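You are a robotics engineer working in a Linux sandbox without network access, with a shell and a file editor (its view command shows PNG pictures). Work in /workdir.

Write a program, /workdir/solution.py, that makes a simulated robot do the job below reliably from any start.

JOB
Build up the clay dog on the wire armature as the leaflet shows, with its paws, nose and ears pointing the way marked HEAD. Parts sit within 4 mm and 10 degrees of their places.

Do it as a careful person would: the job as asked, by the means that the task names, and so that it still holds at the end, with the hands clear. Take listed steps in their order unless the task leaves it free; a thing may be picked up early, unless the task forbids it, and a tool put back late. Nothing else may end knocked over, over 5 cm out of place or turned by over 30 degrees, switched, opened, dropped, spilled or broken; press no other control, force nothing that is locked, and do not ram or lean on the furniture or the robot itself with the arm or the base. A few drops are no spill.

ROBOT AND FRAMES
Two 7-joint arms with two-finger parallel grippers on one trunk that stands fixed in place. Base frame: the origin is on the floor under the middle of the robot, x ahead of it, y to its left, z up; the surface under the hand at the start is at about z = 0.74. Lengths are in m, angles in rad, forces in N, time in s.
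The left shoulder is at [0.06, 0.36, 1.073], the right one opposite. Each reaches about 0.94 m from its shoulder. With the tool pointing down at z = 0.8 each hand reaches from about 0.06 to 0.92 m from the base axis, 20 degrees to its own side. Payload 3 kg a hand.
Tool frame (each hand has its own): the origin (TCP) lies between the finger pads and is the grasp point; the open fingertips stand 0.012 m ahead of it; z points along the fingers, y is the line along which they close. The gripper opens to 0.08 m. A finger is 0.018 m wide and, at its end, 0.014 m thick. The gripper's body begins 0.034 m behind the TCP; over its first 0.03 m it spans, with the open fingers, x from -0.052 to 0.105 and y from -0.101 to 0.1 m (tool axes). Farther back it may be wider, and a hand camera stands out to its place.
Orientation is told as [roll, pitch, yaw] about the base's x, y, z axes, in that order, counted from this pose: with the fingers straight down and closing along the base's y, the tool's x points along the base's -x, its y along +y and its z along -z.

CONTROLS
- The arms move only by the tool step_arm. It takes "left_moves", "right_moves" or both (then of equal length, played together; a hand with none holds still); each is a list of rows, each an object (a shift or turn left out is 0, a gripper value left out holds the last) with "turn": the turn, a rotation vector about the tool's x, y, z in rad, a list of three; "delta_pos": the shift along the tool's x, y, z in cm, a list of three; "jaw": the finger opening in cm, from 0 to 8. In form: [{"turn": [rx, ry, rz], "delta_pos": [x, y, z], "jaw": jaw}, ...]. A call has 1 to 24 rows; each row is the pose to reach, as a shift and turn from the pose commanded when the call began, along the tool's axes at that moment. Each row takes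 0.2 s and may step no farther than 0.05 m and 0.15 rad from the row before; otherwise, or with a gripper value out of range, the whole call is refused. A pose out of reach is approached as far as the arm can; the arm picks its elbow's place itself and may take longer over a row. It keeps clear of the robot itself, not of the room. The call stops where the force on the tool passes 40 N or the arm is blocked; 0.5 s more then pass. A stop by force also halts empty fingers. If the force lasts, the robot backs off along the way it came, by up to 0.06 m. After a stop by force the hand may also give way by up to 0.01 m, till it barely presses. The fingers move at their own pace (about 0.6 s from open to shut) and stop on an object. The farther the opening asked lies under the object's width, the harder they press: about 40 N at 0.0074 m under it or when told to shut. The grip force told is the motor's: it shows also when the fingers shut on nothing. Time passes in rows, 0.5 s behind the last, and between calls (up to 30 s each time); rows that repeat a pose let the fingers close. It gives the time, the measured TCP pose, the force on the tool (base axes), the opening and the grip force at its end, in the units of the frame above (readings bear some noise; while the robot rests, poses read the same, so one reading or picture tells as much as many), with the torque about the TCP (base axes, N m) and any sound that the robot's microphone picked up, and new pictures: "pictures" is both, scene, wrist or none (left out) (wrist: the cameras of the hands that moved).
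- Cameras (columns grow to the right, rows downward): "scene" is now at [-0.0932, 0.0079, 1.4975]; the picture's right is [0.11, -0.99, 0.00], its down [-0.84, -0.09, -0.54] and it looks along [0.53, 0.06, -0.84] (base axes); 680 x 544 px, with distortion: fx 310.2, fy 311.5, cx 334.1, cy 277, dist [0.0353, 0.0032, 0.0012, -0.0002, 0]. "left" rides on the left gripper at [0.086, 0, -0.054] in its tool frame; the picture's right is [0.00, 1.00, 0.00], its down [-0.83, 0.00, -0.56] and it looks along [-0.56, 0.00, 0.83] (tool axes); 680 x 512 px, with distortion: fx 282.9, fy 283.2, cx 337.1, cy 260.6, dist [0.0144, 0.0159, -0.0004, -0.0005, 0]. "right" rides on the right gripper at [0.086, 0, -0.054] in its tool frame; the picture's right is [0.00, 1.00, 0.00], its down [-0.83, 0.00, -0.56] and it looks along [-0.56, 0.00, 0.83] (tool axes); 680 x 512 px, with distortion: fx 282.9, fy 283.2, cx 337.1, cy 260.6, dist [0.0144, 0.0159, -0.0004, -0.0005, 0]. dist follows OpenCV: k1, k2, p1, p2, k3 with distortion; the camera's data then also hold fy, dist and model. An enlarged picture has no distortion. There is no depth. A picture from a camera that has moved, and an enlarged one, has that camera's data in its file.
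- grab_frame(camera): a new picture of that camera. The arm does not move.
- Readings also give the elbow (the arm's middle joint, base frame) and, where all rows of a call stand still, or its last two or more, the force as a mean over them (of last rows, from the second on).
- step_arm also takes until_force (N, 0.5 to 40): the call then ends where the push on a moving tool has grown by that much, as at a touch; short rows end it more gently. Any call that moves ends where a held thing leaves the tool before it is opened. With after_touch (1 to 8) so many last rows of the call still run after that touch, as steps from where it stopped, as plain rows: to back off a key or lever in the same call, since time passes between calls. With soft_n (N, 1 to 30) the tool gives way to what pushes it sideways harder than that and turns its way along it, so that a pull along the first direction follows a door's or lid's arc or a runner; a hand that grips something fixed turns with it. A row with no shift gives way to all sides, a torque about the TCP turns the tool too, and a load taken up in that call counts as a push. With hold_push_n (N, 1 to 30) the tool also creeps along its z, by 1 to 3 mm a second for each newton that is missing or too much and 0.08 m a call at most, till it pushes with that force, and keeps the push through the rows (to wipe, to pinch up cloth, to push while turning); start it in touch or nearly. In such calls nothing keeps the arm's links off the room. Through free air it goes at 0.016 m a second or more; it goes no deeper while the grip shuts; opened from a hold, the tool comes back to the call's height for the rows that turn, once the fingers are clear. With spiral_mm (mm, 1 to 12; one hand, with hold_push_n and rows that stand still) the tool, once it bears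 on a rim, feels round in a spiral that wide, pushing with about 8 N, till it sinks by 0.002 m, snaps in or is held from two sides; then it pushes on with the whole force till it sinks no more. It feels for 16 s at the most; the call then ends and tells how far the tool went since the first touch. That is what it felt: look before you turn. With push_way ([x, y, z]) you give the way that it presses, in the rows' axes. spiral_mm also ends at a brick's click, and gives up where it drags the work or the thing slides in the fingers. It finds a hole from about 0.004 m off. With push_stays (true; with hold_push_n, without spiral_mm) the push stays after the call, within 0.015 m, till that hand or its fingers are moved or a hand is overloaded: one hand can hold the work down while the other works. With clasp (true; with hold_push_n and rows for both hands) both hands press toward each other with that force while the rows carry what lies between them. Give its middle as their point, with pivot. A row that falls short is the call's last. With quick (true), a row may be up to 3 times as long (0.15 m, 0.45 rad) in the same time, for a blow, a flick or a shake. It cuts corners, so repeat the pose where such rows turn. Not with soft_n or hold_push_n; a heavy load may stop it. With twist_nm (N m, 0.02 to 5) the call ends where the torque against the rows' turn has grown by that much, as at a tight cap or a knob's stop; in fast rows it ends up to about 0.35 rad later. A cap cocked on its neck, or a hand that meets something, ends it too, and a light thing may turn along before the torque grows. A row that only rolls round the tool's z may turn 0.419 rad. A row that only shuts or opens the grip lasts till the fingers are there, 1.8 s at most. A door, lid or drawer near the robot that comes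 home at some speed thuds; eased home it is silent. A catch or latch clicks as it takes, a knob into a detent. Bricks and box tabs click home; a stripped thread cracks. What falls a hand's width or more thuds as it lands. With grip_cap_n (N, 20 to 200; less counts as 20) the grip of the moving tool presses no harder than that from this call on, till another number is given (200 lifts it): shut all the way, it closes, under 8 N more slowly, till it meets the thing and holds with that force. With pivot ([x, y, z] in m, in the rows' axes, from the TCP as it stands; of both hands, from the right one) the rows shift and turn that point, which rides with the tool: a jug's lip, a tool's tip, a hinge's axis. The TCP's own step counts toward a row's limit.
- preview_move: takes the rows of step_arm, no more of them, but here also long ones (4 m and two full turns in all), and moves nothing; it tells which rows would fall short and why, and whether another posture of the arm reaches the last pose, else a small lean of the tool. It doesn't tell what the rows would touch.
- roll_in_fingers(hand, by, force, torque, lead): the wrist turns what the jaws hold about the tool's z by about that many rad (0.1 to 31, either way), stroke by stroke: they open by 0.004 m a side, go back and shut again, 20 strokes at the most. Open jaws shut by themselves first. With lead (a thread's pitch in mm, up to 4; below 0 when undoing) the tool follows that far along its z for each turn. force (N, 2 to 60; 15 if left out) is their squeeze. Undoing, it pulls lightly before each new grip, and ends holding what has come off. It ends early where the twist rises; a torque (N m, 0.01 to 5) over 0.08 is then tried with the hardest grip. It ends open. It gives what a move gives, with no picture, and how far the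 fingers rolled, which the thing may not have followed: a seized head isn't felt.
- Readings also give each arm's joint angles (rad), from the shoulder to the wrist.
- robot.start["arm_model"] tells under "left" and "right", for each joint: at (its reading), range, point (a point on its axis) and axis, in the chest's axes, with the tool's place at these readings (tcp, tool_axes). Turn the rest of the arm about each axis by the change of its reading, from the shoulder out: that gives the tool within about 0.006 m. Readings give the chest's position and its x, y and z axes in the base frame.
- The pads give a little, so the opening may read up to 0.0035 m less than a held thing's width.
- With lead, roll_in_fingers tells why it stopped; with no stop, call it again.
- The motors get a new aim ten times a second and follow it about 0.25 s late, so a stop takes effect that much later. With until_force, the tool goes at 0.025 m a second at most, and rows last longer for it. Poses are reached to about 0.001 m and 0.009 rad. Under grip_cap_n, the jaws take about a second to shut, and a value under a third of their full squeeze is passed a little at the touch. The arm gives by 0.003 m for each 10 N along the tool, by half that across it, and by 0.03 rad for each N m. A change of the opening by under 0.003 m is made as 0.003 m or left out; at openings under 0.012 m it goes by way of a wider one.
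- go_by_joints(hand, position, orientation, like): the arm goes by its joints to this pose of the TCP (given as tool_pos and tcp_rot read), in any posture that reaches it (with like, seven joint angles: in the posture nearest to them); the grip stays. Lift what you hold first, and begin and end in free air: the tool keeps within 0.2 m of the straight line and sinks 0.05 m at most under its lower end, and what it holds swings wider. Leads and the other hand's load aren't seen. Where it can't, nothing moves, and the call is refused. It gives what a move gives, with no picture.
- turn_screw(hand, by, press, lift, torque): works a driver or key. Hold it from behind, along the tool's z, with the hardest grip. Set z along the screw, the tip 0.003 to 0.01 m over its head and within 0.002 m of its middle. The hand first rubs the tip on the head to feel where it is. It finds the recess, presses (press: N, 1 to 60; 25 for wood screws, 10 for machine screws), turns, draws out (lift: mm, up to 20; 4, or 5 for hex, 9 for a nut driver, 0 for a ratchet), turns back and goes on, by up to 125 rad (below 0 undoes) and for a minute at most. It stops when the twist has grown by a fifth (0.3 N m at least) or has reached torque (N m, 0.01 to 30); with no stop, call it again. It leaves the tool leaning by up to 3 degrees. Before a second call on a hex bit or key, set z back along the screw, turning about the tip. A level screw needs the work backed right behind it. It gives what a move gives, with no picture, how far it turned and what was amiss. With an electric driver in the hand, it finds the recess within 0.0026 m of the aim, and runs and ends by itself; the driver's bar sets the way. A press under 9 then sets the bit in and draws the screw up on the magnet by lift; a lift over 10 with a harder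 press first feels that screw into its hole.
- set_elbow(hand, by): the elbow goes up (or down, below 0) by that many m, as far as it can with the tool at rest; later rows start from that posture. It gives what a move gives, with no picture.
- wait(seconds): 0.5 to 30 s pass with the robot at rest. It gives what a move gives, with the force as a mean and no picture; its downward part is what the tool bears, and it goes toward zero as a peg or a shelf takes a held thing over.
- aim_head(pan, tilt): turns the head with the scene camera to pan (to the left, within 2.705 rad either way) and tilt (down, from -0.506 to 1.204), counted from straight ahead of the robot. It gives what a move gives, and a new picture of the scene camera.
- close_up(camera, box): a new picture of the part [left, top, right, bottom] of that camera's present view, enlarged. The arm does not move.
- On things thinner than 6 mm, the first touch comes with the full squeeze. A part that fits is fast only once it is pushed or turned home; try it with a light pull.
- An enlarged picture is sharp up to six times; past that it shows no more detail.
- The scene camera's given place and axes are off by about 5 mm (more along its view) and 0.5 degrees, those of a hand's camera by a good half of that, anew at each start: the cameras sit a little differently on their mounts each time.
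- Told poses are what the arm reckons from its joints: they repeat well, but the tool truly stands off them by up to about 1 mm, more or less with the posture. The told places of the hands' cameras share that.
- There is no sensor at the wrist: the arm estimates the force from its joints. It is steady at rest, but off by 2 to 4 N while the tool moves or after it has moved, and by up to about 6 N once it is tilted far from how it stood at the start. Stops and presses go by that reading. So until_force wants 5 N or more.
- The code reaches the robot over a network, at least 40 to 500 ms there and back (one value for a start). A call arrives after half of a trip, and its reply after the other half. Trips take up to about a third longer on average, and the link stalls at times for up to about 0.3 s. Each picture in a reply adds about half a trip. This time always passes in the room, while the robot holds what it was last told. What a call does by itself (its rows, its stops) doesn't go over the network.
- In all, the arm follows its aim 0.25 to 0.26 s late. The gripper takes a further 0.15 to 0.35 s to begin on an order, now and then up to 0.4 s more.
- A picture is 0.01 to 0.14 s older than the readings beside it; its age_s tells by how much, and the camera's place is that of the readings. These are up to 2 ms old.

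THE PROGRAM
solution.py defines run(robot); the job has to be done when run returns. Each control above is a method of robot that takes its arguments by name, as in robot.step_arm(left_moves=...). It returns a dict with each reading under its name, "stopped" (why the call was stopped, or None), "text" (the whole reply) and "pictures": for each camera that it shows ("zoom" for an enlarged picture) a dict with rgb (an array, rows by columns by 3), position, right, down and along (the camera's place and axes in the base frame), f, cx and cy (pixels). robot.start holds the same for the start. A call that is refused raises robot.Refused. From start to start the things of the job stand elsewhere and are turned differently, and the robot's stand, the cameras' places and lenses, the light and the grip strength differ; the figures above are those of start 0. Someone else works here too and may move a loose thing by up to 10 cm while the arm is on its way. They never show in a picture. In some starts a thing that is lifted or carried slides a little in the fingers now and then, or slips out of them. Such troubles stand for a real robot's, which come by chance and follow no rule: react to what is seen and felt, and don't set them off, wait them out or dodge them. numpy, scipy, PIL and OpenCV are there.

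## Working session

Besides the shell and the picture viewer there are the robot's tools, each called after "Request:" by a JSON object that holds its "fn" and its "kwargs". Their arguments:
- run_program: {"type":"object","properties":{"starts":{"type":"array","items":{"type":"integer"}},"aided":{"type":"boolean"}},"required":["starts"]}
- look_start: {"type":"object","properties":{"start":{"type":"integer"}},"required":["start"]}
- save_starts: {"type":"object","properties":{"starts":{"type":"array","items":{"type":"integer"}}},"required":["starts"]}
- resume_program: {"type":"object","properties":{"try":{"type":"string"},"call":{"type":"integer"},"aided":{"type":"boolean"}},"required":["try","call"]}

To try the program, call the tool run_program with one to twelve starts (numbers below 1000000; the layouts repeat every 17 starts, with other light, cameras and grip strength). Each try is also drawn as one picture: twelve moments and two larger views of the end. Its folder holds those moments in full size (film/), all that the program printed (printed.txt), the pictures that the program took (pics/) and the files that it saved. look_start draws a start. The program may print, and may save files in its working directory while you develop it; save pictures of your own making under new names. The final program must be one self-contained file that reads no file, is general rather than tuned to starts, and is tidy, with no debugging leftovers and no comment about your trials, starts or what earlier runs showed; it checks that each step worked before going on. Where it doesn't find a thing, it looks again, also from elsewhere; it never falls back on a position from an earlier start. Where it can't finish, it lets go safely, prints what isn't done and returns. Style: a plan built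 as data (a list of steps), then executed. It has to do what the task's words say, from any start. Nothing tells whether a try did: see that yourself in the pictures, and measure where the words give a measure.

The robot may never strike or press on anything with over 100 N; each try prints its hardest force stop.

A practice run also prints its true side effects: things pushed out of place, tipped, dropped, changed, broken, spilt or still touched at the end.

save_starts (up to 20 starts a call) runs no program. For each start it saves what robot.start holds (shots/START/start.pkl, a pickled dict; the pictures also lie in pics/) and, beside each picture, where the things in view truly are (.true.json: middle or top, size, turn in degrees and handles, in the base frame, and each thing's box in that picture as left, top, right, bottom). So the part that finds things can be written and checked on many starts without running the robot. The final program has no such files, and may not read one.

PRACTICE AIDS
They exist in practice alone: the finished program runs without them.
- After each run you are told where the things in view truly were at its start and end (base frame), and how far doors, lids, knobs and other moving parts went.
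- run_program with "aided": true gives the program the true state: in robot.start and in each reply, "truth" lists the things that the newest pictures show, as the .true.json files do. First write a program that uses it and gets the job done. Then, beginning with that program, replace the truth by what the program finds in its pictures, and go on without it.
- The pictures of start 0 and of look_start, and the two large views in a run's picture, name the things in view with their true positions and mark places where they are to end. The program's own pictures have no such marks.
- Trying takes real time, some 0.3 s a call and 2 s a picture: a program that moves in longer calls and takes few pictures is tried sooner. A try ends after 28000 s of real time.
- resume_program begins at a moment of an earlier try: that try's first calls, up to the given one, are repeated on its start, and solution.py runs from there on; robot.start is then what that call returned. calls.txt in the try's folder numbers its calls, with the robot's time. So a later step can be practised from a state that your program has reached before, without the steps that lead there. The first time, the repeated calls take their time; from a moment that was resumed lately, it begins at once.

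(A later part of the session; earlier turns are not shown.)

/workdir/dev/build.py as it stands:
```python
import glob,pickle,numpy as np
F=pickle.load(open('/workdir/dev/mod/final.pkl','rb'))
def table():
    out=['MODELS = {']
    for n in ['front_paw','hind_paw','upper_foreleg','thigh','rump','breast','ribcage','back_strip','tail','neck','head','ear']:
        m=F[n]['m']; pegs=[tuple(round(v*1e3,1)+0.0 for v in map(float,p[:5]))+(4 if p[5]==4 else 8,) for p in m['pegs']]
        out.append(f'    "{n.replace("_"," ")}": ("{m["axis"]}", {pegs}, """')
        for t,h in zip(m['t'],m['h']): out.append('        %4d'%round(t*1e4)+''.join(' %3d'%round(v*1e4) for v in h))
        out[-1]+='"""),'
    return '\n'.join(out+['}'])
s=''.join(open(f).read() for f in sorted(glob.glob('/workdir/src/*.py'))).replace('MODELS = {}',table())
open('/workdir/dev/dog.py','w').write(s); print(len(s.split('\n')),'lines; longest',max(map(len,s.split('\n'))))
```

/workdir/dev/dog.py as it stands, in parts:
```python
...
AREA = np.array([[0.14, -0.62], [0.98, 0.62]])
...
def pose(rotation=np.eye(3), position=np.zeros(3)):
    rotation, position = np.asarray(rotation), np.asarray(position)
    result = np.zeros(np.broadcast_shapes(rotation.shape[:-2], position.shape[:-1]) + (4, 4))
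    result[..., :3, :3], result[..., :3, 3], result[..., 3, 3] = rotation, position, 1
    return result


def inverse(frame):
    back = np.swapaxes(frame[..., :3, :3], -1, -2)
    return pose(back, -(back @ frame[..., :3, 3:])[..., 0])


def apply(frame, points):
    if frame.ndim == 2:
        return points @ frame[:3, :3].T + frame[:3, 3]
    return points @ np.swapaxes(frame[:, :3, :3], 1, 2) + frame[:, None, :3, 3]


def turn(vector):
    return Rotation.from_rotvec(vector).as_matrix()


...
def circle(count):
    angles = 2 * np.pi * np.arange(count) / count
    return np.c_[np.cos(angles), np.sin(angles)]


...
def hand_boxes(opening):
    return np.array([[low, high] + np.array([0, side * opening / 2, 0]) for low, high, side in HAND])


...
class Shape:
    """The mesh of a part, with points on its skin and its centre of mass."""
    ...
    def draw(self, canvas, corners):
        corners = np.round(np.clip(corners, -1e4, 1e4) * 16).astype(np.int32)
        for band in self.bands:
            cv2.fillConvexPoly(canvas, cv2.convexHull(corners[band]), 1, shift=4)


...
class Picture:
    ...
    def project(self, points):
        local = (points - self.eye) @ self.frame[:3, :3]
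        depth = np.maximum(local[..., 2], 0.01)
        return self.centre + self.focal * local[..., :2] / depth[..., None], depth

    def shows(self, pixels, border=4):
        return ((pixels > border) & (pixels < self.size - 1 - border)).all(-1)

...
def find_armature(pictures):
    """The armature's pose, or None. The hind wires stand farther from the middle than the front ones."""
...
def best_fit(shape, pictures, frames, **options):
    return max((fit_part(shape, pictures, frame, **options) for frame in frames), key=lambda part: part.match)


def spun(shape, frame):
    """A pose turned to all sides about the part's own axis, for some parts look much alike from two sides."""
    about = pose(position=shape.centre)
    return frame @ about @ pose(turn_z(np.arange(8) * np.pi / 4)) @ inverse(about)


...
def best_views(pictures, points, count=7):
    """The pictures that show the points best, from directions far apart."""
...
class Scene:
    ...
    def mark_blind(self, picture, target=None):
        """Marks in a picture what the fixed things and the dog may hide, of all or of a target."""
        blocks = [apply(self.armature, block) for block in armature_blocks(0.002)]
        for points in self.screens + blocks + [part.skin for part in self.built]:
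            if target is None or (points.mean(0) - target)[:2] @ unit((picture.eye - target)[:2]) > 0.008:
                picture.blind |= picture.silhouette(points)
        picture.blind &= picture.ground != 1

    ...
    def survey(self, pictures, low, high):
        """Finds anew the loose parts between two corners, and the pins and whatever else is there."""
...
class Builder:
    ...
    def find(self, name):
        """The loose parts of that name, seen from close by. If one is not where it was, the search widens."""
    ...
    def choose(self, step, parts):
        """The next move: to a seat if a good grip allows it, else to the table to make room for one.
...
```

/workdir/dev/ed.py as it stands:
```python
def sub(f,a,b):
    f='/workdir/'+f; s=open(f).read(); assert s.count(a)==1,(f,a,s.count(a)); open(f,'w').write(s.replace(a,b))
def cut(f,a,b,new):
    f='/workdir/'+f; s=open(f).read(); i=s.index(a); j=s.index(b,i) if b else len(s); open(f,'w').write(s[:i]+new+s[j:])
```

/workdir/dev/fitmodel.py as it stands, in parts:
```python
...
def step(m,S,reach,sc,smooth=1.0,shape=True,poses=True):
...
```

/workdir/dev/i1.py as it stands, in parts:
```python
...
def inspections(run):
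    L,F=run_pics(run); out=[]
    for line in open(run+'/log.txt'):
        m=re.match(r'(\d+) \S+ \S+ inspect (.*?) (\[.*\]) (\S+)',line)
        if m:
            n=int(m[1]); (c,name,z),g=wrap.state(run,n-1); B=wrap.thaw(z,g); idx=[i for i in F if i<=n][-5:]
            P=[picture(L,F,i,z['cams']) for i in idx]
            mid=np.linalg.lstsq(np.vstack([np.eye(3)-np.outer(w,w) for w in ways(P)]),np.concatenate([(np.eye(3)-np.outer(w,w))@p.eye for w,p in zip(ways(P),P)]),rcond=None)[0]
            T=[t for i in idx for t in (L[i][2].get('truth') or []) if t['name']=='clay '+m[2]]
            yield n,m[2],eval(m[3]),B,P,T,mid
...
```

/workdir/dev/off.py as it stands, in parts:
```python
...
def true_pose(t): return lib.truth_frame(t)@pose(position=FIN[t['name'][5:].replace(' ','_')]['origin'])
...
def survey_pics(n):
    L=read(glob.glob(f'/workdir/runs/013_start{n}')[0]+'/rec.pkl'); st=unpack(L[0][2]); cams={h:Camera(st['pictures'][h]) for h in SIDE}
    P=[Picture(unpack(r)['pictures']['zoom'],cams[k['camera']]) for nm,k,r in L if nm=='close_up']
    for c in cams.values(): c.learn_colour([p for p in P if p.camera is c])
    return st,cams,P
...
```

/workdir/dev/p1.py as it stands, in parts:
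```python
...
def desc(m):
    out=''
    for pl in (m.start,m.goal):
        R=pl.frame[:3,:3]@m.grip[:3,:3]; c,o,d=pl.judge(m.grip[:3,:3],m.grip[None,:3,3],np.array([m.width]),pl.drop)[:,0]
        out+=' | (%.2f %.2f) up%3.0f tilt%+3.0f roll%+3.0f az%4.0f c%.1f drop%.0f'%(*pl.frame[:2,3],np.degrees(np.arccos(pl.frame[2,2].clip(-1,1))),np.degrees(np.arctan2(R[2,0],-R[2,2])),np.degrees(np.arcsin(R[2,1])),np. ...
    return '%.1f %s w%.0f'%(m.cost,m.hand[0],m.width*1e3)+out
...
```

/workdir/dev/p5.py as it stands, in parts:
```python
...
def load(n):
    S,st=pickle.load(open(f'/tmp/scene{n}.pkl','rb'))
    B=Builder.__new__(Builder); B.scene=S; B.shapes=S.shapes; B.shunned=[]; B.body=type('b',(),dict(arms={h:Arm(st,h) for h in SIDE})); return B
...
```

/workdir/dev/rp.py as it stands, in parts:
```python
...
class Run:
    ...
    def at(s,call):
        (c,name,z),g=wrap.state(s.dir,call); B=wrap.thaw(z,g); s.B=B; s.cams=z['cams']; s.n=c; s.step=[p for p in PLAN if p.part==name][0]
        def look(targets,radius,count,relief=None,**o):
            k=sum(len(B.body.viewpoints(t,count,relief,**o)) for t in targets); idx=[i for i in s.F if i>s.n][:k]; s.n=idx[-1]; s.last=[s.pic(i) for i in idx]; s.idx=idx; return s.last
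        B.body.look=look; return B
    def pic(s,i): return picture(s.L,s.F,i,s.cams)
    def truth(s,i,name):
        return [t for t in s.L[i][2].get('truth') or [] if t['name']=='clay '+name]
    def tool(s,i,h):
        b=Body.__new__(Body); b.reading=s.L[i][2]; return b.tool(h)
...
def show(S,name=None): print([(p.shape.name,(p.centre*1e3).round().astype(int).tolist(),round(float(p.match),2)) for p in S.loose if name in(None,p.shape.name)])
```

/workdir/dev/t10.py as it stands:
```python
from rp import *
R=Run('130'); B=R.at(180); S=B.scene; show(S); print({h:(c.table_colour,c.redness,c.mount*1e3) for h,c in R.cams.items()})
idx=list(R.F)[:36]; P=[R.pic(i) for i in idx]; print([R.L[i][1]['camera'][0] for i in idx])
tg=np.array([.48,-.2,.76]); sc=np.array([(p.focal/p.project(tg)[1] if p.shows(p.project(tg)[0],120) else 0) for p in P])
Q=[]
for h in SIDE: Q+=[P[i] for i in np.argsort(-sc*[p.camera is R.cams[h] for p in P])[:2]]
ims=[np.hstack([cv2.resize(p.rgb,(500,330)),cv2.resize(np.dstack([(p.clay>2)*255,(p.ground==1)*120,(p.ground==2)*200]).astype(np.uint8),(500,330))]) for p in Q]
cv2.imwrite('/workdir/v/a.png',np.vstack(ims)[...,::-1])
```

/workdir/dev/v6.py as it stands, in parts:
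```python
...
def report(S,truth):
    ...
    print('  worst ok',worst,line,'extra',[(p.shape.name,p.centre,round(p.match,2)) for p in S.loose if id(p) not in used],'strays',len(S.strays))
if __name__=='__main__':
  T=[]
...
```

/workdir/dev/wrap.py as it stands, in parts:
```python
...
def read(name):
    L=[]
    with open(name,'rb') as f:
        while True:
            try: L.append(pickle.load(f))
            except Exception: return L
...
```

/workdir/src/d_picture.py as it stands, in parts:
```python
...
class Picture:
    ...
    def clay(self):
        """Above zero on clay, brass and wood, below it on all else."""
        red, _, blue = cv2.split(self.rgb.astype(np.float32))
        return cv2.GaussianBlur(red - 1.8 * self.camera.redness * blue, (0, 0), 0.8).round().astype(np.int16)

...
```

View /workdir/v/a.png

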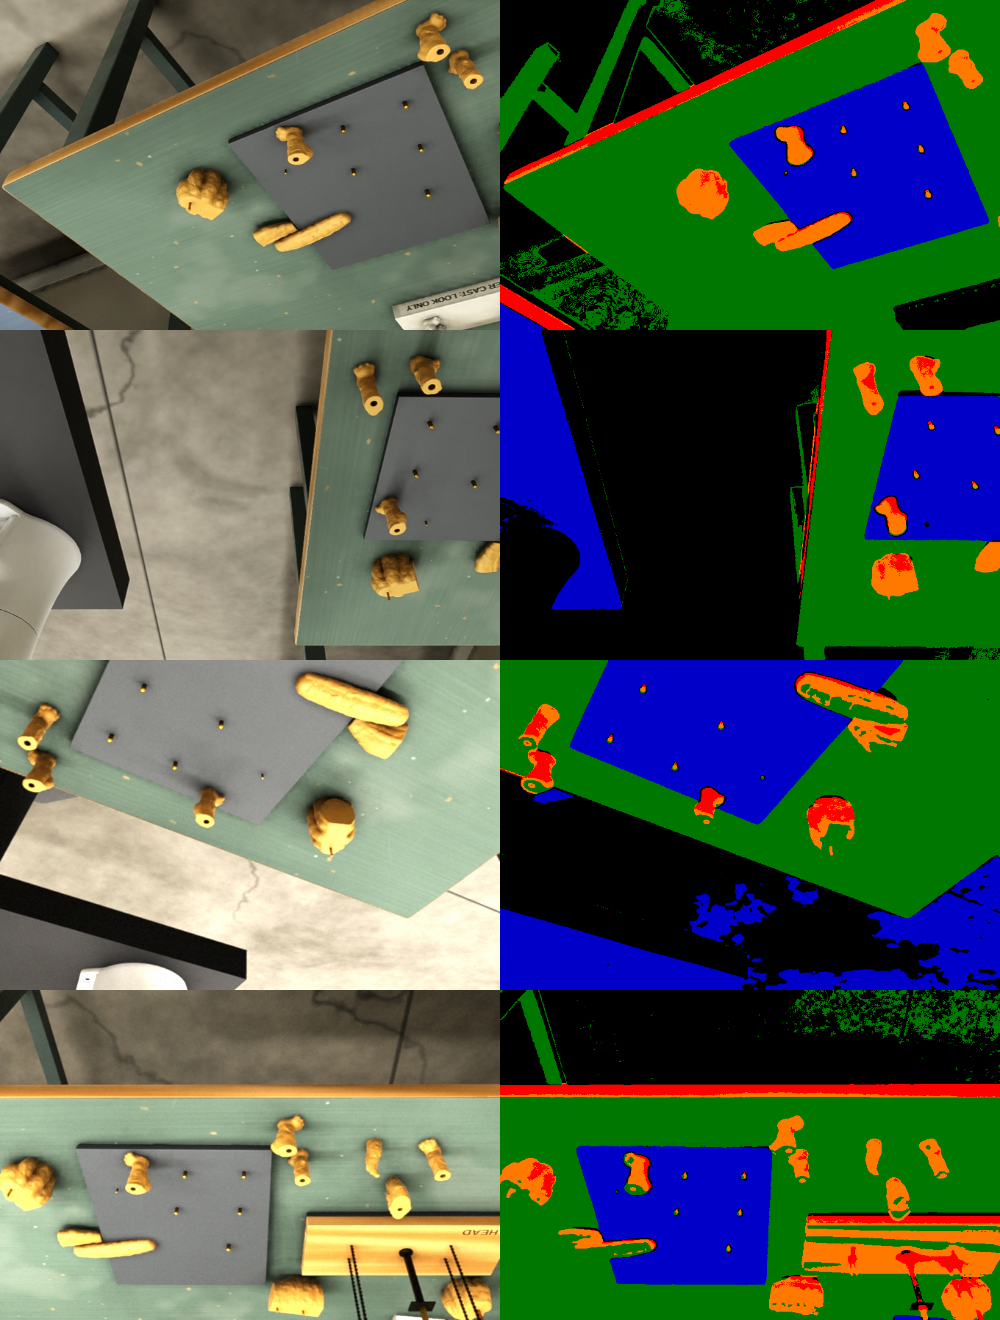

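```bash
cd /workdir/dev; cat > c1.py <<'E'
from rp import *
SH={n:Shape(n) for n in MODELS}
def sets():
    for n in STARTS:
        st,cams,P=survey_pics(n); find_armature(P); yield n,cams,P,st['truth']
    for d in sorted(glob.glob('/workdir/runs/01[45]_*')):
        R=Run(d); R.at(400); R.at(wrap.read(d+'/states.pkl')[0][0]); yield d[-3:],R.cams,[R.pic(i) for i in list(R.F)[:36]],R.L[0][2]['truth']
out={}
for n,cams,P,T in sets():
    for h,c in cams.items():
        px=[];gr=[]
        for p in P:
            if p.camera is not c: continue
            m=np.zeros(p.rgb.shape[:2],np.uint8)
            for t in T:
                if t['tilt']<2 and t['name'].startswith('clay'):
                    sh=SH[t['name'][5:]]; u,d=p.project(apply(true_pose(t),sh.vertices))
                    if d.min()>.1 and p.shows(u).all(): sh.draw(m,u)
            px.append(p.rgb[cv2.erode(m,np.ones((9,9)))>0]); gr.append(p.rgb[cv2.erode(((p.ground>0)&(p.clay<0)).astype(np.uint8),np.ones((15,15)))>0][::200])
        px=np.vstack(px).astype(float); out[n,h]=(px[::5],np.vstack(gr),c.table_colour); ok=(px[:,0]<245)&(px[:,0]>40)&(px[:,0]>1.2*px[:,2]); q=px[ok]/c.table_colour; hi=px[ok][:,0]>np.percentile(px[ok][:,0],70)
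        print(n,h[0],c.table_colour,'sat %.2f'%(px[:,0]>250).mean(),'R/G',np.percentile(q[:,0]/q[:,1],[5,50]),'hi',np.percentile((q[:,0]/q[:,1])[hi],[5,50]),'R/B',np.percentile(q[:,0]/q[:,2],[2,10,50]),'G/B',np.percentile(q[:,1]/q[:,2],[5,50]),flush=True)
pickle.dump(out,open('/tmp/col.pkl','wb'))
E
python3 c1.py
```

```text
102 l [51. 62. 50.] sat 0.00 R/G [1.6 1.8] hi [1.5 1.6] R/B [2.5 2.8 3.7] G/B [1.7 2.1]
102 r [64. 74. 58.] sat 0.00 R/G [1.5 1.7] hi [1.5 1.6] R/B [2.2 2.6 3.5] G/B [1.5 2.1]
105 l [49. 56. 42.] sat 0.00 R/G [1.6 1.8] hi [1.6 1.6] R/B [2.5 2.8 4.2] G/B [1.7 2.3]
105 r [59. 66. 49.] sat 0.00 R/G [1.6 1.8] hi [1.5 1.6] R/B [2.6 2.8 4. ] G/B [1.7 2.3]
107 l [54. 64. 47.] sat 0.00 R/G [1.6 1.8] hi [1.6 1.7] R/B [2.2 2.9 4. ] G/B [1.5 2.2]
107 r [40. 51. 40.] sat 0.00 R/G [1.6 1.7] hi [1.6 1.7] R/B [2.4 2.9 3.8] G/B [1.6 2.2]
110 l [64. 72. 54.] sat 0.00 R/G [1.5 1.8] hi [1.5 1.5] R/B [2.2 2.4 4.3] G/B [nan nan]
110 r [78. 89. 70.] sat 0.00 R/G [1.5 1.7] hi [1.5 1.5] R/B [2.3 2.6 3.6] G/B [1.6 2.2]
112 l [53. 61. 44.] sat 0.00 R/G [1.6 1.9] hi [1.5 1.6] R/B [2.4 2.7 4.6] G/B [1.6 2.4]
112 r [67. 78. 57.] sat 0.00 R/G [1.6 1.7] hi [1.5 1.6] R/B [2.4 2.7 3.6] G/B [1.6 2.1]
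113 l [66. 82. 65.] sat 0.00 R/G [1.5 1.8] hi [1.5 1.6] R/B [2.2 2.5 3.8] G/B [1.5 2.2]
113 r [77. 88. 70.] sat 0.00 R/G [1.5 1.6] hi [1.5 1.5] R/B [2.3 2.5 3.5] G/B [1.6 2.1]
116 l [48. 56. 43.] sat 0.00 R/G [1.6 1.9] hi [1.6 1.6] R/B [2.5 2.7 4.5] G/B [1.6 2.4]
116 r [62. 76. 62.] sat 0.00 R/G [1.6 1.8] hi [1.6 1.6] R/B [2.8 3.1 4. ] G/B [1.8 2.3]
108 l [37. 45. 33.] sat 0.00 R/G [1.7 1.9] hi [1.7 1.7] R/B [2.6 2.9 4.4] G/B [1.6 2.3]
108 r [49. 59. 46.] sat 0.00 R/G [1.7 1.8] hi [1.6 1.7] R/B [2.7 3.1 4. ] G/B [1.7 2.2]
112 l [52. 60. 42.] sat 0.00 R/G [1.6 1.9] hi [1.5 1.6] R/B [2.3 2.6 4.4] G/B [1.5 2.3]
112 r [65. 77. 56.] sat 0.00 R/G [1.6 1.7] hi [1.6 1.6] R/B [2.5 2.8 3.6] G/B [1.7 2.1]
119 l [33. 44. 34.] sat 0.00 R/G [1.7 1.9] hi [1.7 1.8] R/B [2.7 3.  4.2] G/B [1.6 2.2]
119 r [51. 67. 56.] sat 0.00 R/G [1.7 1.9] hi [1.7 1.7] R/B [2.8 3.  4. ] G/B [1.7 2.1]
122 l [50. 61. 50.] sat 0.00 R/G [1.6 1.8] hi [1.6 1.6] R/B [2.5 2.7 3.9] G/B [1.6 2.2]
122 r [62. 71. 57.] sat 0.00 R/G [1.6 1.7] hi [1.5 1.6] R/B [2.5 2.8 3.7] G/B [1.7 2.2]
124 l [53. 64. 55.] sat 0.00 R/G [1.6 1.8] hi [1.6 1.6] R/B [2.5 2.7 4. ] G/B [1.6 2.2]
124 r [68. 96. 89.] sat 0.00 R/G [1.6 1.7] hi [1.6 1.6] R/B [2.5 2.7 3.4] G/B [1.6 2. ]
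127 l [52. 58. 44.] sat 0.00 R/G [1.6 1.9] hi [1.6 1.7] R/B [2.5 2.8 4.5] G/B [1.6 2.4]
127 r [64. 74. 59.] sat 0.00 R/G [1.6 1.8] hi [1.6 1.7] R/B [2.7 3.  4. ] G/B [1.7 2.2]
130 l [78. 92. 73.] sat 0.04 R/G [1.5 1.7] hi [1.4 1.5] R/B [2.1 2.4 3.7] G/B [1.5 2.2]
130 r [140. 163. 127.] sat 0.60 R/G [1.6 1.7] hi [1.5 1.7] R/B [2.5 3.2 3.7] G/B [1.8 2.1]
131 l [61. 74. 58.] sat 0.00 R/G [1.5 1.8] hi [1.5 1.6] R/B [2.2 2.5 4.1] G/B [1.5 2.3]
131 r [ 86. 108.  88.] sat 0.13 R/G [1.6 1.7] hi [1.5 1.6] R/B [2.5 2.8 3.7] G/B [1.7 2.1]/workdir/dev/c1.py:21: RuntimeWarning: divide by zero encountered in divide
  print(n,h[0],c.table_colour,'sat %.2f'%(px[:,0]>250).mean(),'R/G',np.percentile(q[:,0]/q[:,1],[5,50]),'hi',np.percentile((q[:,0]/q[:,1])[hi],[5,50]),'R/B',np.percentile(q[:,0]/q[:,2],[2,10,50]),'G/B',np.percentile(q[:,1]/q[:,2],[5,50]),flush=True)
/workdir/dev/c1.py:21: RuntimeWarning: invalid value encountered in divide
  print(n,h[0],c.table_colour,'sat %.2f'%(px[:,0]>250).mean(),'R/G',np.percentile(q[:,0]/q[:,1],[5,50]),'hi',np.percentile((q[:,0]/q[:,1])[hi],[5,50]),'R/B',np.percentile(q[:,0]/q[:,2],[2,10,50]),'G/B',np.percentile(q[:,1]/q[:,2],[5,50]),flush=True)
```

```bash
cd /workdir/dev; python3 - <<'E'
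from ed import *
sub('src/d_picture.py','''        """Above zero on clay, brass and wood, below it on all else."""
        red, _, blue = cv2.split(self.rgb.astype(np.float32))
''','''        """Above zero on clay, brass and wood, below it on all else. Red is guessed where it is burnt out."""
        red, green, blue = cv2.split(self.rgb.astype(np.float32))
        table = self.camera.table_colour
        guess = green * np.float32(1.55 * table[0] / table[1]) + 70 * (green > 245)
        red = np.where(red > 245, np.maximum(red, guess), red).astype(np.float32)
''')
E
python3 build.py; cat >> t10.py <<'E'
for p in P: S.mark_blind(p)
S.loose=[]; S.survey(P,AREA[0]+.03,AREA[1]-.03); show(S)
import v6; v6.report(S,R.L[0][2]['truth'])
E
python3 t10.py | tail -2; cat > g1.py <<'E'
from rp import *
def draw(m,size=330,k=4):
    """part seen along tool x, y, z with pads"""
    sh=m.start.shape; P=apply(inverse(m.grip),sh.skin); N=sh.normals@m.grip[:3,:3]; out=[]
    for ax,(a,b) in ((1,(0,2)),(0,(1,2)),(2,(1,0))):
        im=np.zeros((size,size,3),np.uint8); f=lambda p:tuple((np.array([p[a],p[b]])*1e3*k+size/2).astype(int))
        for i in np.argsort(-P[:,ax]):
            inpad=abs(P[i,0])<.009 and -.008<P[i,2]<.012; g=int(60+190*abs(N[i,ax])); cv2.circle(im,f(P[i]),4,(g//3,g*2//3,g) if not inpad else (g//3,g,g//3),-1)
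        for lo,hi in hand_boxes(m.width)[:4]: cv2.rectangle(im,f(lo),f(hi),(255,255,255),1)
        out.append(im)
    return np.hstack(out)
def feat(m):
    sh=m.start.shape; P=apply(inverse(m.grip),sh.skin); N=sh.normals@m.grip[:3,:3]; on=(abs(P[:,0])<.009)&(P[:,2]>-.008)&(P[:,2]<.012); s=''
    for side in (1,-1):
        y=side*P[on,1]; w=np.exp((y-y.max())/.0005); w/=w.sum(); s+=' spot %s n %s'%((w@P[on]*1e3).round(1).tolist(),(w@N[on]).round(2).tolist())
    return s
if __name__=='__main__':
  ims=[]
  for a in sys.argv[1:]:
    run,call=a.split(':'); R=Run(run); B=R.at(int(call)); m=B.choose(R.step,B.find(R.step.part)); print(a,wrap.desc(m)[:90],feat(m),[(t['centre'],t['tilt']) for t in R.truth(R.n,R.step.part)],m.start.frame[2,:3].round(2).tolist(),flush=True); ims.append(draw(m))
  cv2.imwrite('/workdir/v/a.png',np.vstack(ims))
E
python3 g1.py 119:1410 124:835 124:760 122:1230
```

```text
1767 lines; longest 161
[('neck', [877, 223, 790], 0.43), ('ribcage', [753, -80, 773], 0.63), ('breast', [769, 162, 767], 0.63), ('rump', [522, -392, 763], 0.63), ('back strip', [656, -319, 759], 0.6), ('thigh', [636, -362, 752], 0.56), ('neck', [675, 466, 768], 0.85), ('head', [619, 263, 766], 0.77), ('thigh', [538, 21, 770], 0.8), ('upper foreleg', [746, 256, 781], 0.92), ('upper foreleg', [493, 199, 768], 0.89), ('hind paw', [493, -261, 779], 0.79), ('hind paw', [447, -106, 768], 0.83), ('front paw', [494, -90, 764], 0.82), ('front paw', [485, 53, 764], 0.81), ('tail', [478, -13, 761], 0.83), ('ear', [609, 443, 763], 0.92), ('ear', [785, 367, 751], 0.8)]
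  worst ok [2.1 4.5] ['thigh as thigh 0.0mm 0deg m0.56 tilt86'] extra [('neck', array([0.9, 0.2, 0.8]), np.float64(0.43)), ('ear', array([0.8, 0.4, 0.8]), np.float64(0.8))] strays 18575
119:1410 6.1 l w37 | (0.589 0.394) up 95 tilt+50 roll +0 az  99 c0.0 drop0 | (0.499 0.062) up  0 ti  spot [6.5, 18.0, 9.4] n [-0.17, 0.96, -0.14] spot [4.0, -18.0, 4.4] n [0.1, -0.9, 0.1] [([0.589, 0.425, 0.755], 94)] [0.13, -0.99, -0.08]
124:835 5.6 r w31 | (0.760 -0.146) up180 tilt-15 roll -0 az   4 c0.0 drop0 | (0.396 0.235) up180 t  spot [-8.0, 15.2, 9.9] n [0.36, 0.9, -0.18] spot [-3.8, -15.2, 10.7] n [0.08, -0.88, -0.34] [([0.76, -0.149, 0.765], 180), ([0.535, 0.035, 0.847], 0)] [0.0, -0.0, -1.0]
124:760 7.0 l w41 | (0.416 -0.202) up 82 tilt-22 roll +4 az   5 c0.0 drop0 | (0.535 0.031) up  0 t  spot [-1.3, 19.9, 3.0] n [-0.19, 0.93, 0.04] spot [-4.9, -19.9, 9.6] n [0.05, -0.97, -0.12] [([0.76, -0.149, 0.765], 180), ([0.392, -0.208, 0.75], 82)] [-0.19, 0.97, 0.13]
122:1230 4.3 r w28 | (0.715 -0.254) up  1 tilt -0 roll +1 az -12 c0.0 drop0 | (0.550 -0.065) up  0   spot [3.4, 13.4, 8.3] n [-0.07, 0.94, -0.04] spot [-4.1, -13.4, 8.2] n [0.07, -0.96, -0.05] [([0.716, -0.253, 0.748], 0)] [-0.0, -0.01, 1.0]
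```

View /workdir/v/a.png

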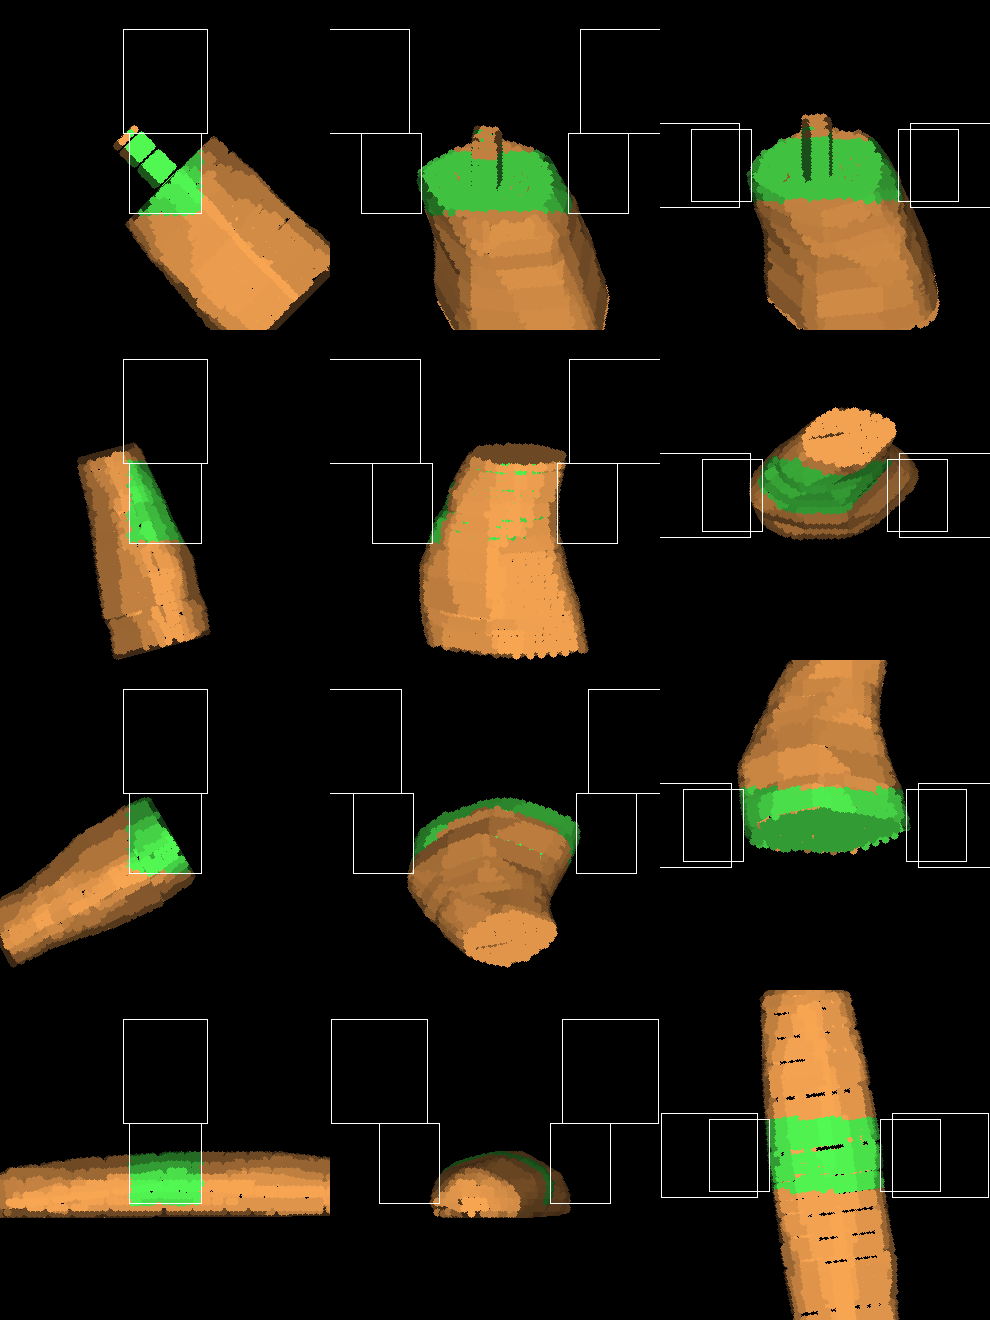

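```bash
cd /workdir/dev; cat > g2.py <<'E'
from rp import *
out=[]
for d in sys.argv[2:]:
    R=Run(d); lines=open(R.dir+'/log.txt').read().split('\n'); cur=None
    for l in lines:
        if ' move ' in l: cur=dict(run=d,call=int(l.split()[0]),line=l,M=None,lost=False,grip=None); name=re.search(r'move (.*?) (seat|stage) \S+ (.)',l); cur['name']=name[1]; h='left' if name[3]=='l' else 'right'
        elif ' grasp ' in l and cur and cur['grip'] is None:
            n=int(l.split()[0]); m=re.search(r'grasp (\S+) (\S+)',l); cur['w']=float(m[1]); cur['dw']=float(m[2])-float(m[1])
            B=R.at(cur['call']-1); T=pose(position=B.offsets[h])@R.tool(n,h)
            try:
                idx=[i for i in R.F if R.n<i<=cur['call']]; P=[R.pic(i) for i in idx[-36:]]
                B.scene.survey(P,T[:2,3]-.06,T[:2,3]+.06); p=min([p for p in B.scene.loose if p.shape.name==cur['name']],key=lambda p:np.linalg.norm(p.centre-T[:3,3]))
                p=best_fit(p.shape,best_views(P,p.skin),spun(p.shape,p.frame)); cur['grip']=inverse(p.frame)@T; cur['frame']=p.frame; out.append(cur)
            except Exception as e: print(d,n,repr(e)); cur=None
        elif ' measure ' in l and cur and cur['M'] is None: cur['M']=eval(l[l.index('['):l.index(']')+1])
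        elif 'STOP' in l and 'left the tool' in l and cur: cur['lost']=True
    pickle.dump(out,open(sys.argv[1],'wb'))
E
export OMP_NUM_THREADS=1 OPENBLAS_NUM_THREADS=1; python3 g2.py /tmp/ga.pkl 108 119 122 130 & python3 g2.py /tmp/gb.pkl 112 124 127 131; wait; cat > g3.py <<'E'
from rp import *
SH={n:Shape(n) for n in MODELS}
G=pickle.load(open('/tmp/ga.pkl','rb'))+pickle.load(open('/tmp/gb.pkl','rb'))
def W(P,dx,dz):
    on=(abs(P[:,0]-dx)<.009)&(abs(P[:,2]-dz-.002)<.01); return np.ptp(P[on,1]) if on.any() else 0
rows=[]
for g in G:
    sh=SH[g['name']]; P=apply(inverse(g['grip']),sh.skin); w=W(P,0,0)
    wd=[max(w-W(P,*(d*c)) for c in circle(8))/2/d for d in (.003,.006)]
    rot=max(w-W(P@turn(np.array(v)*.15),0,0) for v in ([1,0,0],[-1,0,0],[0,0,1],[0,0,-1]))/w/.15
    lever=np.linalg.norm(apply(inverse(g['grip']),sh.centre)[[0,2]]); M=g['M']
    rows.append((wd[0]+wd[1],'%s %4d %-13s w%2.0f dw%+5.1f wedge %.2f %.2f rot %.2f lever %2.0f tq%.1f %s %s'%(g['run'],g['call'],g['name'],g['w'],g['dw'],*wd,rot,lever*1e3,lever*sh.volume*1.2e6,'%2.0fdeg %.1fmm'%(np.linalg.norm(M[:3]),np.linalg.norm(M[3:])) if M else '-','LOST'*g['lost'])))
rows.sort()
for i,(k,r) in enumerate(rows):
    if k>.25 or 'LOST' in r or re.search(r'( [5-9]|\d\d)deg',r): print(i,r)
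print(len(rows))
E
python3 g3.py
```

```text
14 122  689 hind paw      w25 dw -1.0 wedge 0.00 0.02 rot 0.00 lever 25 tq0.4  6deg 1.2mm 
75 124  782 thigh         w41 dw -2.7 wedge 0.06 0.08 rot 0.29 lever 22 tq0.6  8deg 5.0mm 
79 122  465 hind paw      w25 dw -1.2 wedge 0.03 0.15 rot 0.10 lever 26 tq0.4 - LOST
85 122 1237 back strip    w28 dw -2.3 wedge 0.01 0.18 rot 0.20 lever 12 tq0.4  8deg 4.6mm 
93 108 1228 ribcage       w60 dw +0.0 wedge 0.11 0.14 rot 0.20 lever 11 tq1.7  1deg 0.5mm LOST
94 112 1405 ear           w15 dw -1.3 wedge 0.11 0.14 rot -0.04 lever  8 tq0.0  2deg 0.6mm 
95 112  996 back strip    w28 dw -1.9 wedge 0.06 0.20 rot 0.19 lever 16 tq0.5  6deg 1.4mm 
96 119 1418 neck          w37 dw -5.0 wedge 0.08 0.19 rot 0.25 lever 29 tq1.4 - LOST
97 119 1290 back strip    w27 dw -1.4 wedge 0.05 0.23 rot 0.06 lever  9 tq0.3  1deg 1.8mm 
98 119 1225 ribcage       w46 dw +1.5 wedge 0.12 0.16 rot -0.09 lever 18 tq2.8  1deg 2.6mm 
99 108 1074 ribcage       w47 dw -3.1 wedge 0.13 0.17 rot 0.09 lever 23 tq3.7 - LOST
100 131  667 upper foreleg w21 dw -0.7 wedge 0.15 0.15 rot 0.04 lever 10 tq0.2  4deg 2.1mm 
101 124  268 front paw     w18 dw -2.3 wedge 0.12 0.20 rot 0.25 lever 32 tq0.4 14deg 11.5mm 
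102 108 1183 ribcage       w67 dw -0.3 wedge 0.10 0.22 rot 0.06 lever 18 tq2.8  0deg 0.9mm 
103 119 1601 neck          w38 dw -6.1 wedge 0.15 0.19 rot 0.37 lever 26 tq1.3 - LOST
104 131  608 upper foreleg w21 dw -0.7 wedge 0.20 0.16 rot 0.04 lever 10 tq0.2  1deg 1.3mm 
105 122  644 hind paw      w24 dw -1.0 wedge 0.11 0.26 rot 0.13 lever 23 tq0.4  0deg 0.9mm 
106 127  914 breast        w49 dw +0.8 wedge 0.20 0.18 rot -0.03 lever 16 tq2.3  1deg 0.6mm LOST
107 119 1116 breast        w49 dw +0.4 wedge 0.21 0.18 rot -0.08 lever 16 tq2.3  1deg 0.5mm 
108 131  417 hind paw      w25 dw -1.3 wedge 0.13 0.26 rot 0.12 lever 22 tq0.3  2deg 0.7mm 
109 131  527 hind paw      w16 dw -0.9 wedge 0.10 0.29 rot 0.07 lever 33 tq0.5  0deg 1.2mm 
110 122  980 thigh         w28 dw -3.0 wedge 0.22 0.26 rot 0.29 lever 25 tq0.7  7deg 3.1mm 
111 122 1283 back strip    w24 dw -1.5 wedge 0.11 0.42 rot 0.10 lever 42 tq1.4 12deg 8.3mm 
112 124 1018 thigh         w16 dw -2.7 wedge 0.22 0.39 rot 0.34 lever 29 tq0.8 - LOST
113 124 1046 thigh         w17 dw-17.1 wedge 0.32 0.33 rot -0.01 lever 22 tq0.6 - 
114 124  846 thigh         w31 dw-31.4 wedge 0.39 0.40 rot 0.43 lever 18 tq0.5 - 
115 122 1559 ear           w14 dw -1.4 wedge 0.43 0.57 rot 0.20 lever 15 tq0.1  5deg 1.1mm 
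116
```

```bash
cd /workdir/dev; cat > g3.py <<'E'
from rp import *
SH={n:Shape(n) for n in MODELS}
G=pickle.load(open('/tmp/ga.pkl','rb'))+pickle.load(open('/tmp/gb.pkl','rb'))
def W(P,dx,dz):
    on=(abs(P[:,0]-dx)<.009)&(abs(P[:,2]-dz-.002)<.01); return np.ptp(P[on,1]) if on.any() else 0
rows=[]
for g in G:
    sh=SH[g['name']]; P=apply(inverse(g['grip']),sh.skin); N=sh.normals@g['grip'][:3,:3]; w=W(P,0,0)
    wd=[max(w-W(P,*(d*c)) for c in circle(8))/2/d for d in (.003,.006)]
    on=(abs(P[:,0])<.009)&(abs(P[:,2]-.002)<.01); ns=[];rot=0;sp=[];pa=0
    for side in (1,-1):
        o=on&(side*N[:,1]>-.1); k=np.exp(side*P[o,1]/.0005); k/=k.sum(); ns.append(k@N[o][:,[0,2]]); xz=P[o][:,[0,2]]; sp.append(k@xz); pa+=np.sqrt(k@((xz-sp[-1])**2).sum(1))/2
        rot=rot+.0005*np.log(k@np.exp(side*.15*xz@circle(8).T/.0005))
    rot=(-rot).max()/w/.15+.075; ns=np.array(ns)
    lever=np.linalg.norm(apply(inverse(g['grip']),sh.centre)[[0,2]]-np.mean(sp,0)); M=g['M']
    rows.append((wd[0]+wd[1]+rot,'%s %4d %-13s w%2.0f dw%+5.1f wedge %.2f %.2f rot %.2f skew %.2f nmax %.2f nnet %.2f patch %.1f tq%.1f %s %s'%(g['run'],g['call'],g['name'],g['w'],g['dw'],*wd,rot,np.linalg.norm(sp[0]-sp[1])/w,np.linalg.norm(ns,axis=1).max(),np.linalg.norm(ns.mean(0)),pa*1e3,lever*sh.volume*1.2e6,'%2.0fdeg %.1fmm'%(np.linalg.norm(M[:3]),np.linalg.norm(M[3:])) if M else '-','LOST'*g['lost'])))
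rows.sort()
for i,(k,r) in enumerate(rows):
    if i>78 or i%8==0 or 'LOST' in r or re.search(r'( [5-9]|\d\d)deg',r): print(i,r)
E
python3 g3.py
```

```text
0 112  208 front paw     w16 dw -0.8 wedge 0.00 0.00 rot 0.00 skew 0.05 nmax 0.04 nnet 0.02 patch 3.8 tq0.3  1deg 1.2mm 
8 131  731 upper foreleg w31 dw -1.6 wedge 0.00 0.01 rot 0.07 skew 0.04 nmax 0.07 nnet 0.05 patch 3.3 tq0.3  1deg 0.9mm 
16 127  577 upper foreleg w31 dw -1.5 wedge 0.00 0.02 rot 0.07 skew 0.04 nmax 0.06 nnet 0.05 patch 3.2 tq0.3  2deg 1.9mm 
24 122  421 hind paw      w15 dw +0.7 wedge 0.02 0.02 rot 0.06 skew 0.16 nmax 0.05 nnet 0.03 patch 7.3 tq0.0  1deg 0.7mm 
32 112 1056 tail          w11 dw -0.1 wedge 0.01 0.06 rot 0.05 skew 0.11 nmax 0.09 nnet 0.06 patch 4.5 tq0.1  0deg 0.4mm 
37 122  689 hind paw      w25 dw -1.0 wedge 0.00 0.02 rot 0.10 skew 0.15 nmax 0.10 nnet 0.07 patch 3.9 tq0.3  6deg 1.2mm 
40 119  268 front paw     w17 dw -0.5 wedge 0.00 0.00 rot 0.13 skew 0.12 nmax 0.09 nnet 0.05 patch 3.8 tq0.3  1deg 1.2mm 
48 122 1044 rump          w56 dw -0.2 wedge 0.06 0.07 rot 0.02 skew 0.04 nmax 0.09 nnet 0.04 patch 5.3 tq0.5  1deg 1.3mm 
56 127  431 hind paw      w25 dw -1.1 wedge 0.02 0.04 rot 0.12 skew 0.17 nmax 0.10 nnet 0.07 patch 3.8 tq0.3  1deg 1.8mm 
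64 122  356 hind paw      w25 dw -1.0 wedge 0.03 0.06 rot 0.11 skew 0.16 nmax 0.10 nnet 0.06 patch 3.8 tq0.3  3deg 2.1mm 
72 127  785 thigh         w41 dw -1.5 wedge 0.04 0.06 rot 0.15 skew 0.12 nmax 0.19 nnet 0.06 patch 2.6 tq0.5  1deg 0.6mm 
79 108 1013 breast        w50 dw +1.0 wedge 0.09 0.13 rot 0.04 skew 0.03 nmax 0.14 nnet 0.12 patch 5.1 tq0.4  1deg 0.4mm 
80 112  812 rump          w55 dw -0.4 wedge 0.07 0.12 rot 0.07 skew 0.06 nmax 0.09 nnet 0.09 patch 5.2 tq1.0  0deg 1.2mm 
81 131 1003 breast        w50 dw +1.0 wedge 0.09 0.14 rot 0.03 skew 0.03 nmax 0.15 nnet 0.12 patch 5.1 tq0.4  1deg 0.5mm 
82 119  987 thigh         w41 dw -1.4 wedge 0.07 0.07 rot 0.12 skew 0.08 nmax 0.19 nnet 0.07 patch 2.5 tq0.5  1deg 2.1mm 
83 112 1257 ear           w15 dw -1.2 wedge 0.04 0.18 rot 0.05 skew 0.04 nmax 0.10 nnet 0.09 patch 3.5 tq0.0  2deg 1.2mm 
84 112 1405 ear           w15 dw -1.3 wedge 0.11 0.14 rot 0.03 skew 0.05 nmax 0.11 nnet 0.10 patch 3.5 tq0.0  2deg 0.6mm 
85 122 1622 ear           w16 dw -1.2 wedge 0.08 0.11 rot 0.09 skew 0.14 nmax 0.04 nnet 0.03 patch 3.8 tq0.0  3deg 0.3mm 
86 131  875 thigh         w41 dw -1.5 wedge 0.07 0.07 rot 0.16 skew 0.13 nmax 0.19 nnet 0.05 patch 2.7 tq0.4  1deg 0.4mm 
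87 108 1139 ribcage       w69 dw -0.8 wedge 0.11 0.11 rot 0.08 skew 0.08 nmax 0.15 nnet 0.15 patch 5.6 tq1.2  1deg 0.7mm 
88 112  874 breast        w51 dw -0.2 wedge 0.11 0.12 rot 0.09 skew 0.07 nmax 0.17 nnet 0.11 patch 5.2 tq0.5  0deg 1.0mm 
89 119 1225 ribcage       w46 dw +1.5 wedge 0.12 0.16 rot 0.04 skew 0.01 nmax 0.17 nnet 0.17 patch 4.6 tq1.6  1deg 2.6mm 
90 122 1237 back strip    w28 dw -2.3 wedge 0.01 0.18 rot 0.15 skew 0.24 nmax 0.12 nnet 0.09 patch 4.3 tq0.3  8deg 4.6mm 
91 122  465 hind paw      w25 dw -1.2 wedge 0.03 0.15 rot 0.17 skew 0.18 nmax 0.21 nnet 0.11 patch 3.7 tq0.3 - LOST
92 119 1290 back strip    w27 dw -1.4 wedge 0.05 0.23 rot 0.07 skew 0.08 nmax 0.08 nnet 0.07 patch 5.8 tq0.1  1deg 1.8mm 
93 124  782 thigh         w41 dw -2.7 wedge 0.06 0.08 rot 0.21 skew 0.19 nmax 0.20 nnet 0.07 patch 2.9 tq0.4  8deg 5.0mm 
94 108  548 hind paw      w25 dw -1.2 wedge 0.03 0.16 rot 0.16 skew 0.17 nmax 0.22 nnet 0.11 patch 3.6 tq0.3  1deg 1.2mm 
95 112  996 back strip    w28 dw -1.9 wedge 0.06 0.20 rot 0.10 skew 0.13 nmax 0.16 nnet 0.13 patch 3.7 tq0.3  6deg 1.4mm 
96 108  890 thigh         w41 dw -1.5 wedge 0.07 0.11 rot 0.19 skew 0.15 nmax 0.17 nnet 0.08 patch 2.5 tq0.5  1deg 0.6mm 
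97 131  667 upper foreleg w21 dw -0.7 wedge 0.15 0.15 rot 0.08 skew 0.08 nmax 0.21 nnet 0.16 patch 5.5 tq0.1  4deg 2.1mm 
98 108 1183 ribcage       w67 dw -0.3 wedge 0.10 0.22 rot 0.07 skew 0.08 nmax 0.15 nnet 0.13 patch 4.9 tq1.4  0deg 0.9mm 
99 108 1228 ribcage       w60 dw +0.0 wedge 0.11 0.14 rot 0.16 skew 0.12 nmax 0.28 nnet 0.19 patch 4.3 tq0.5  1deg 0.5mm LOST
100 131  608 upper foreleg w21 dw -0.7 wedge 0.20 0.16 rot 0.09 skew 0.08 nmax 0.22 nnet 0.15 patch 5.5 tq0.1  1deg 1.3mm 
101 119 1418 neck          w37 dw -5.0 wedge 0.08 0.19 rot 0.19 skew 0.15 nmax 0.22 nnet 0.04 patch 2.2 tq1.0 - LOST
102 127  914 breast        w49 dw +0.8 wedge 0.20 0.18 rot 0.09 skew 0.09 nmax 0.22 nnet 0.17 patch 5.6 tq1.2  1deg 0.6mm LOST
103 119 1116 breast        w49 dw +0.4 wedge 0.21 0.18 rot 0.08 skew 0.08 nmax 0.21 nnet 0.17 patch 5.6 tq1.2  1deg 0.5mm 
104 124  268 front paw     w18 dw -2.3 wedge 0.12 0.20 rot 0.16 skew 0.16 nmax 0.21 nnet 0.06 patch 2.5 tq0.3 14deg 11.5mm 
105 108 1074 ribcage       w47 dw -3.1 wedge 0.13 0.17 rot 0.19 skew 0.23 nmax 0.28 nnet 0.15 patch 5.1 tq2.6 - LOST
106 131  527 hind paw      w16 dw -0.9 wedge 0.10 0.29 rot 0.15 skew 0.21 nmax 0.19 nnet 0.13 patch 3.1 tq0.4  0deg 1.2mm 
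107 131  417 hind paw      w25 dw -1.3 wedge 0.13 0.26 rot 0.18 skew 0.16 nmax 0.23 nnet 0.17 patch 3.7 tq0.3  2deg 0.7mm 
108 119 1601 neck          w38 dw -6.1 wedge 0.15 0.19 rot 0.24 skew 0.20 nmax 0.27 nnet 0.08 patch 2.4 tq0.9 - LOST
109 122  644 hind paw      w24 dw -1.0 wedge 0.11 0.26 rot 0.23 skew 0.22 nmax 0.18 nnet 0.12 patch 3.5 tq0.3  0deg 0.9mm 
110 122 1283 back strip    w24 dw -1.5 wedge 0.11 0.42 rot 0.08 skew 0.02 nmax 0.15 nnet 0.14 patch 3.5 tq1.1 12deg 8.3mm 
111 122  980 thigh         w28 dw -3.0 wedge 0.22 0.26 rot 0.22 skew 0.19 nmax 0.44 nnet 0.23 patch 3.4 tq0.5  7deg 3.1mm 
112 124 1046 thigh         w17 dw-17.1 wedge 0.32 0.33 rot 0.11 skew 0.16 nmax 0.38 nnet 0.29 patch 4.7 tq0.3 - 
113 124 1018 thigh         w16 dw -2.7 wedge 0.22 0.39 rot 0.20 skew 0.23 nmax 0.35 nnet 0.26 patch 2.7 tq0.6 - LOST
114 124  846 thigh         w31 dw-31.4 wedge 0.39 0.40 rot 0.20 skew 0.14 nmax 0.39 nnet 0.32 patch 2.5 tq0.2 - 
115 122 1559 ear           w14 dw -1.4 wedge 0.43 0.57 rot 0.10 skew 0.06 nmax 0.46 nnet 0.40 patch 2.0 tq0.0  5deg 1.1mm 
```

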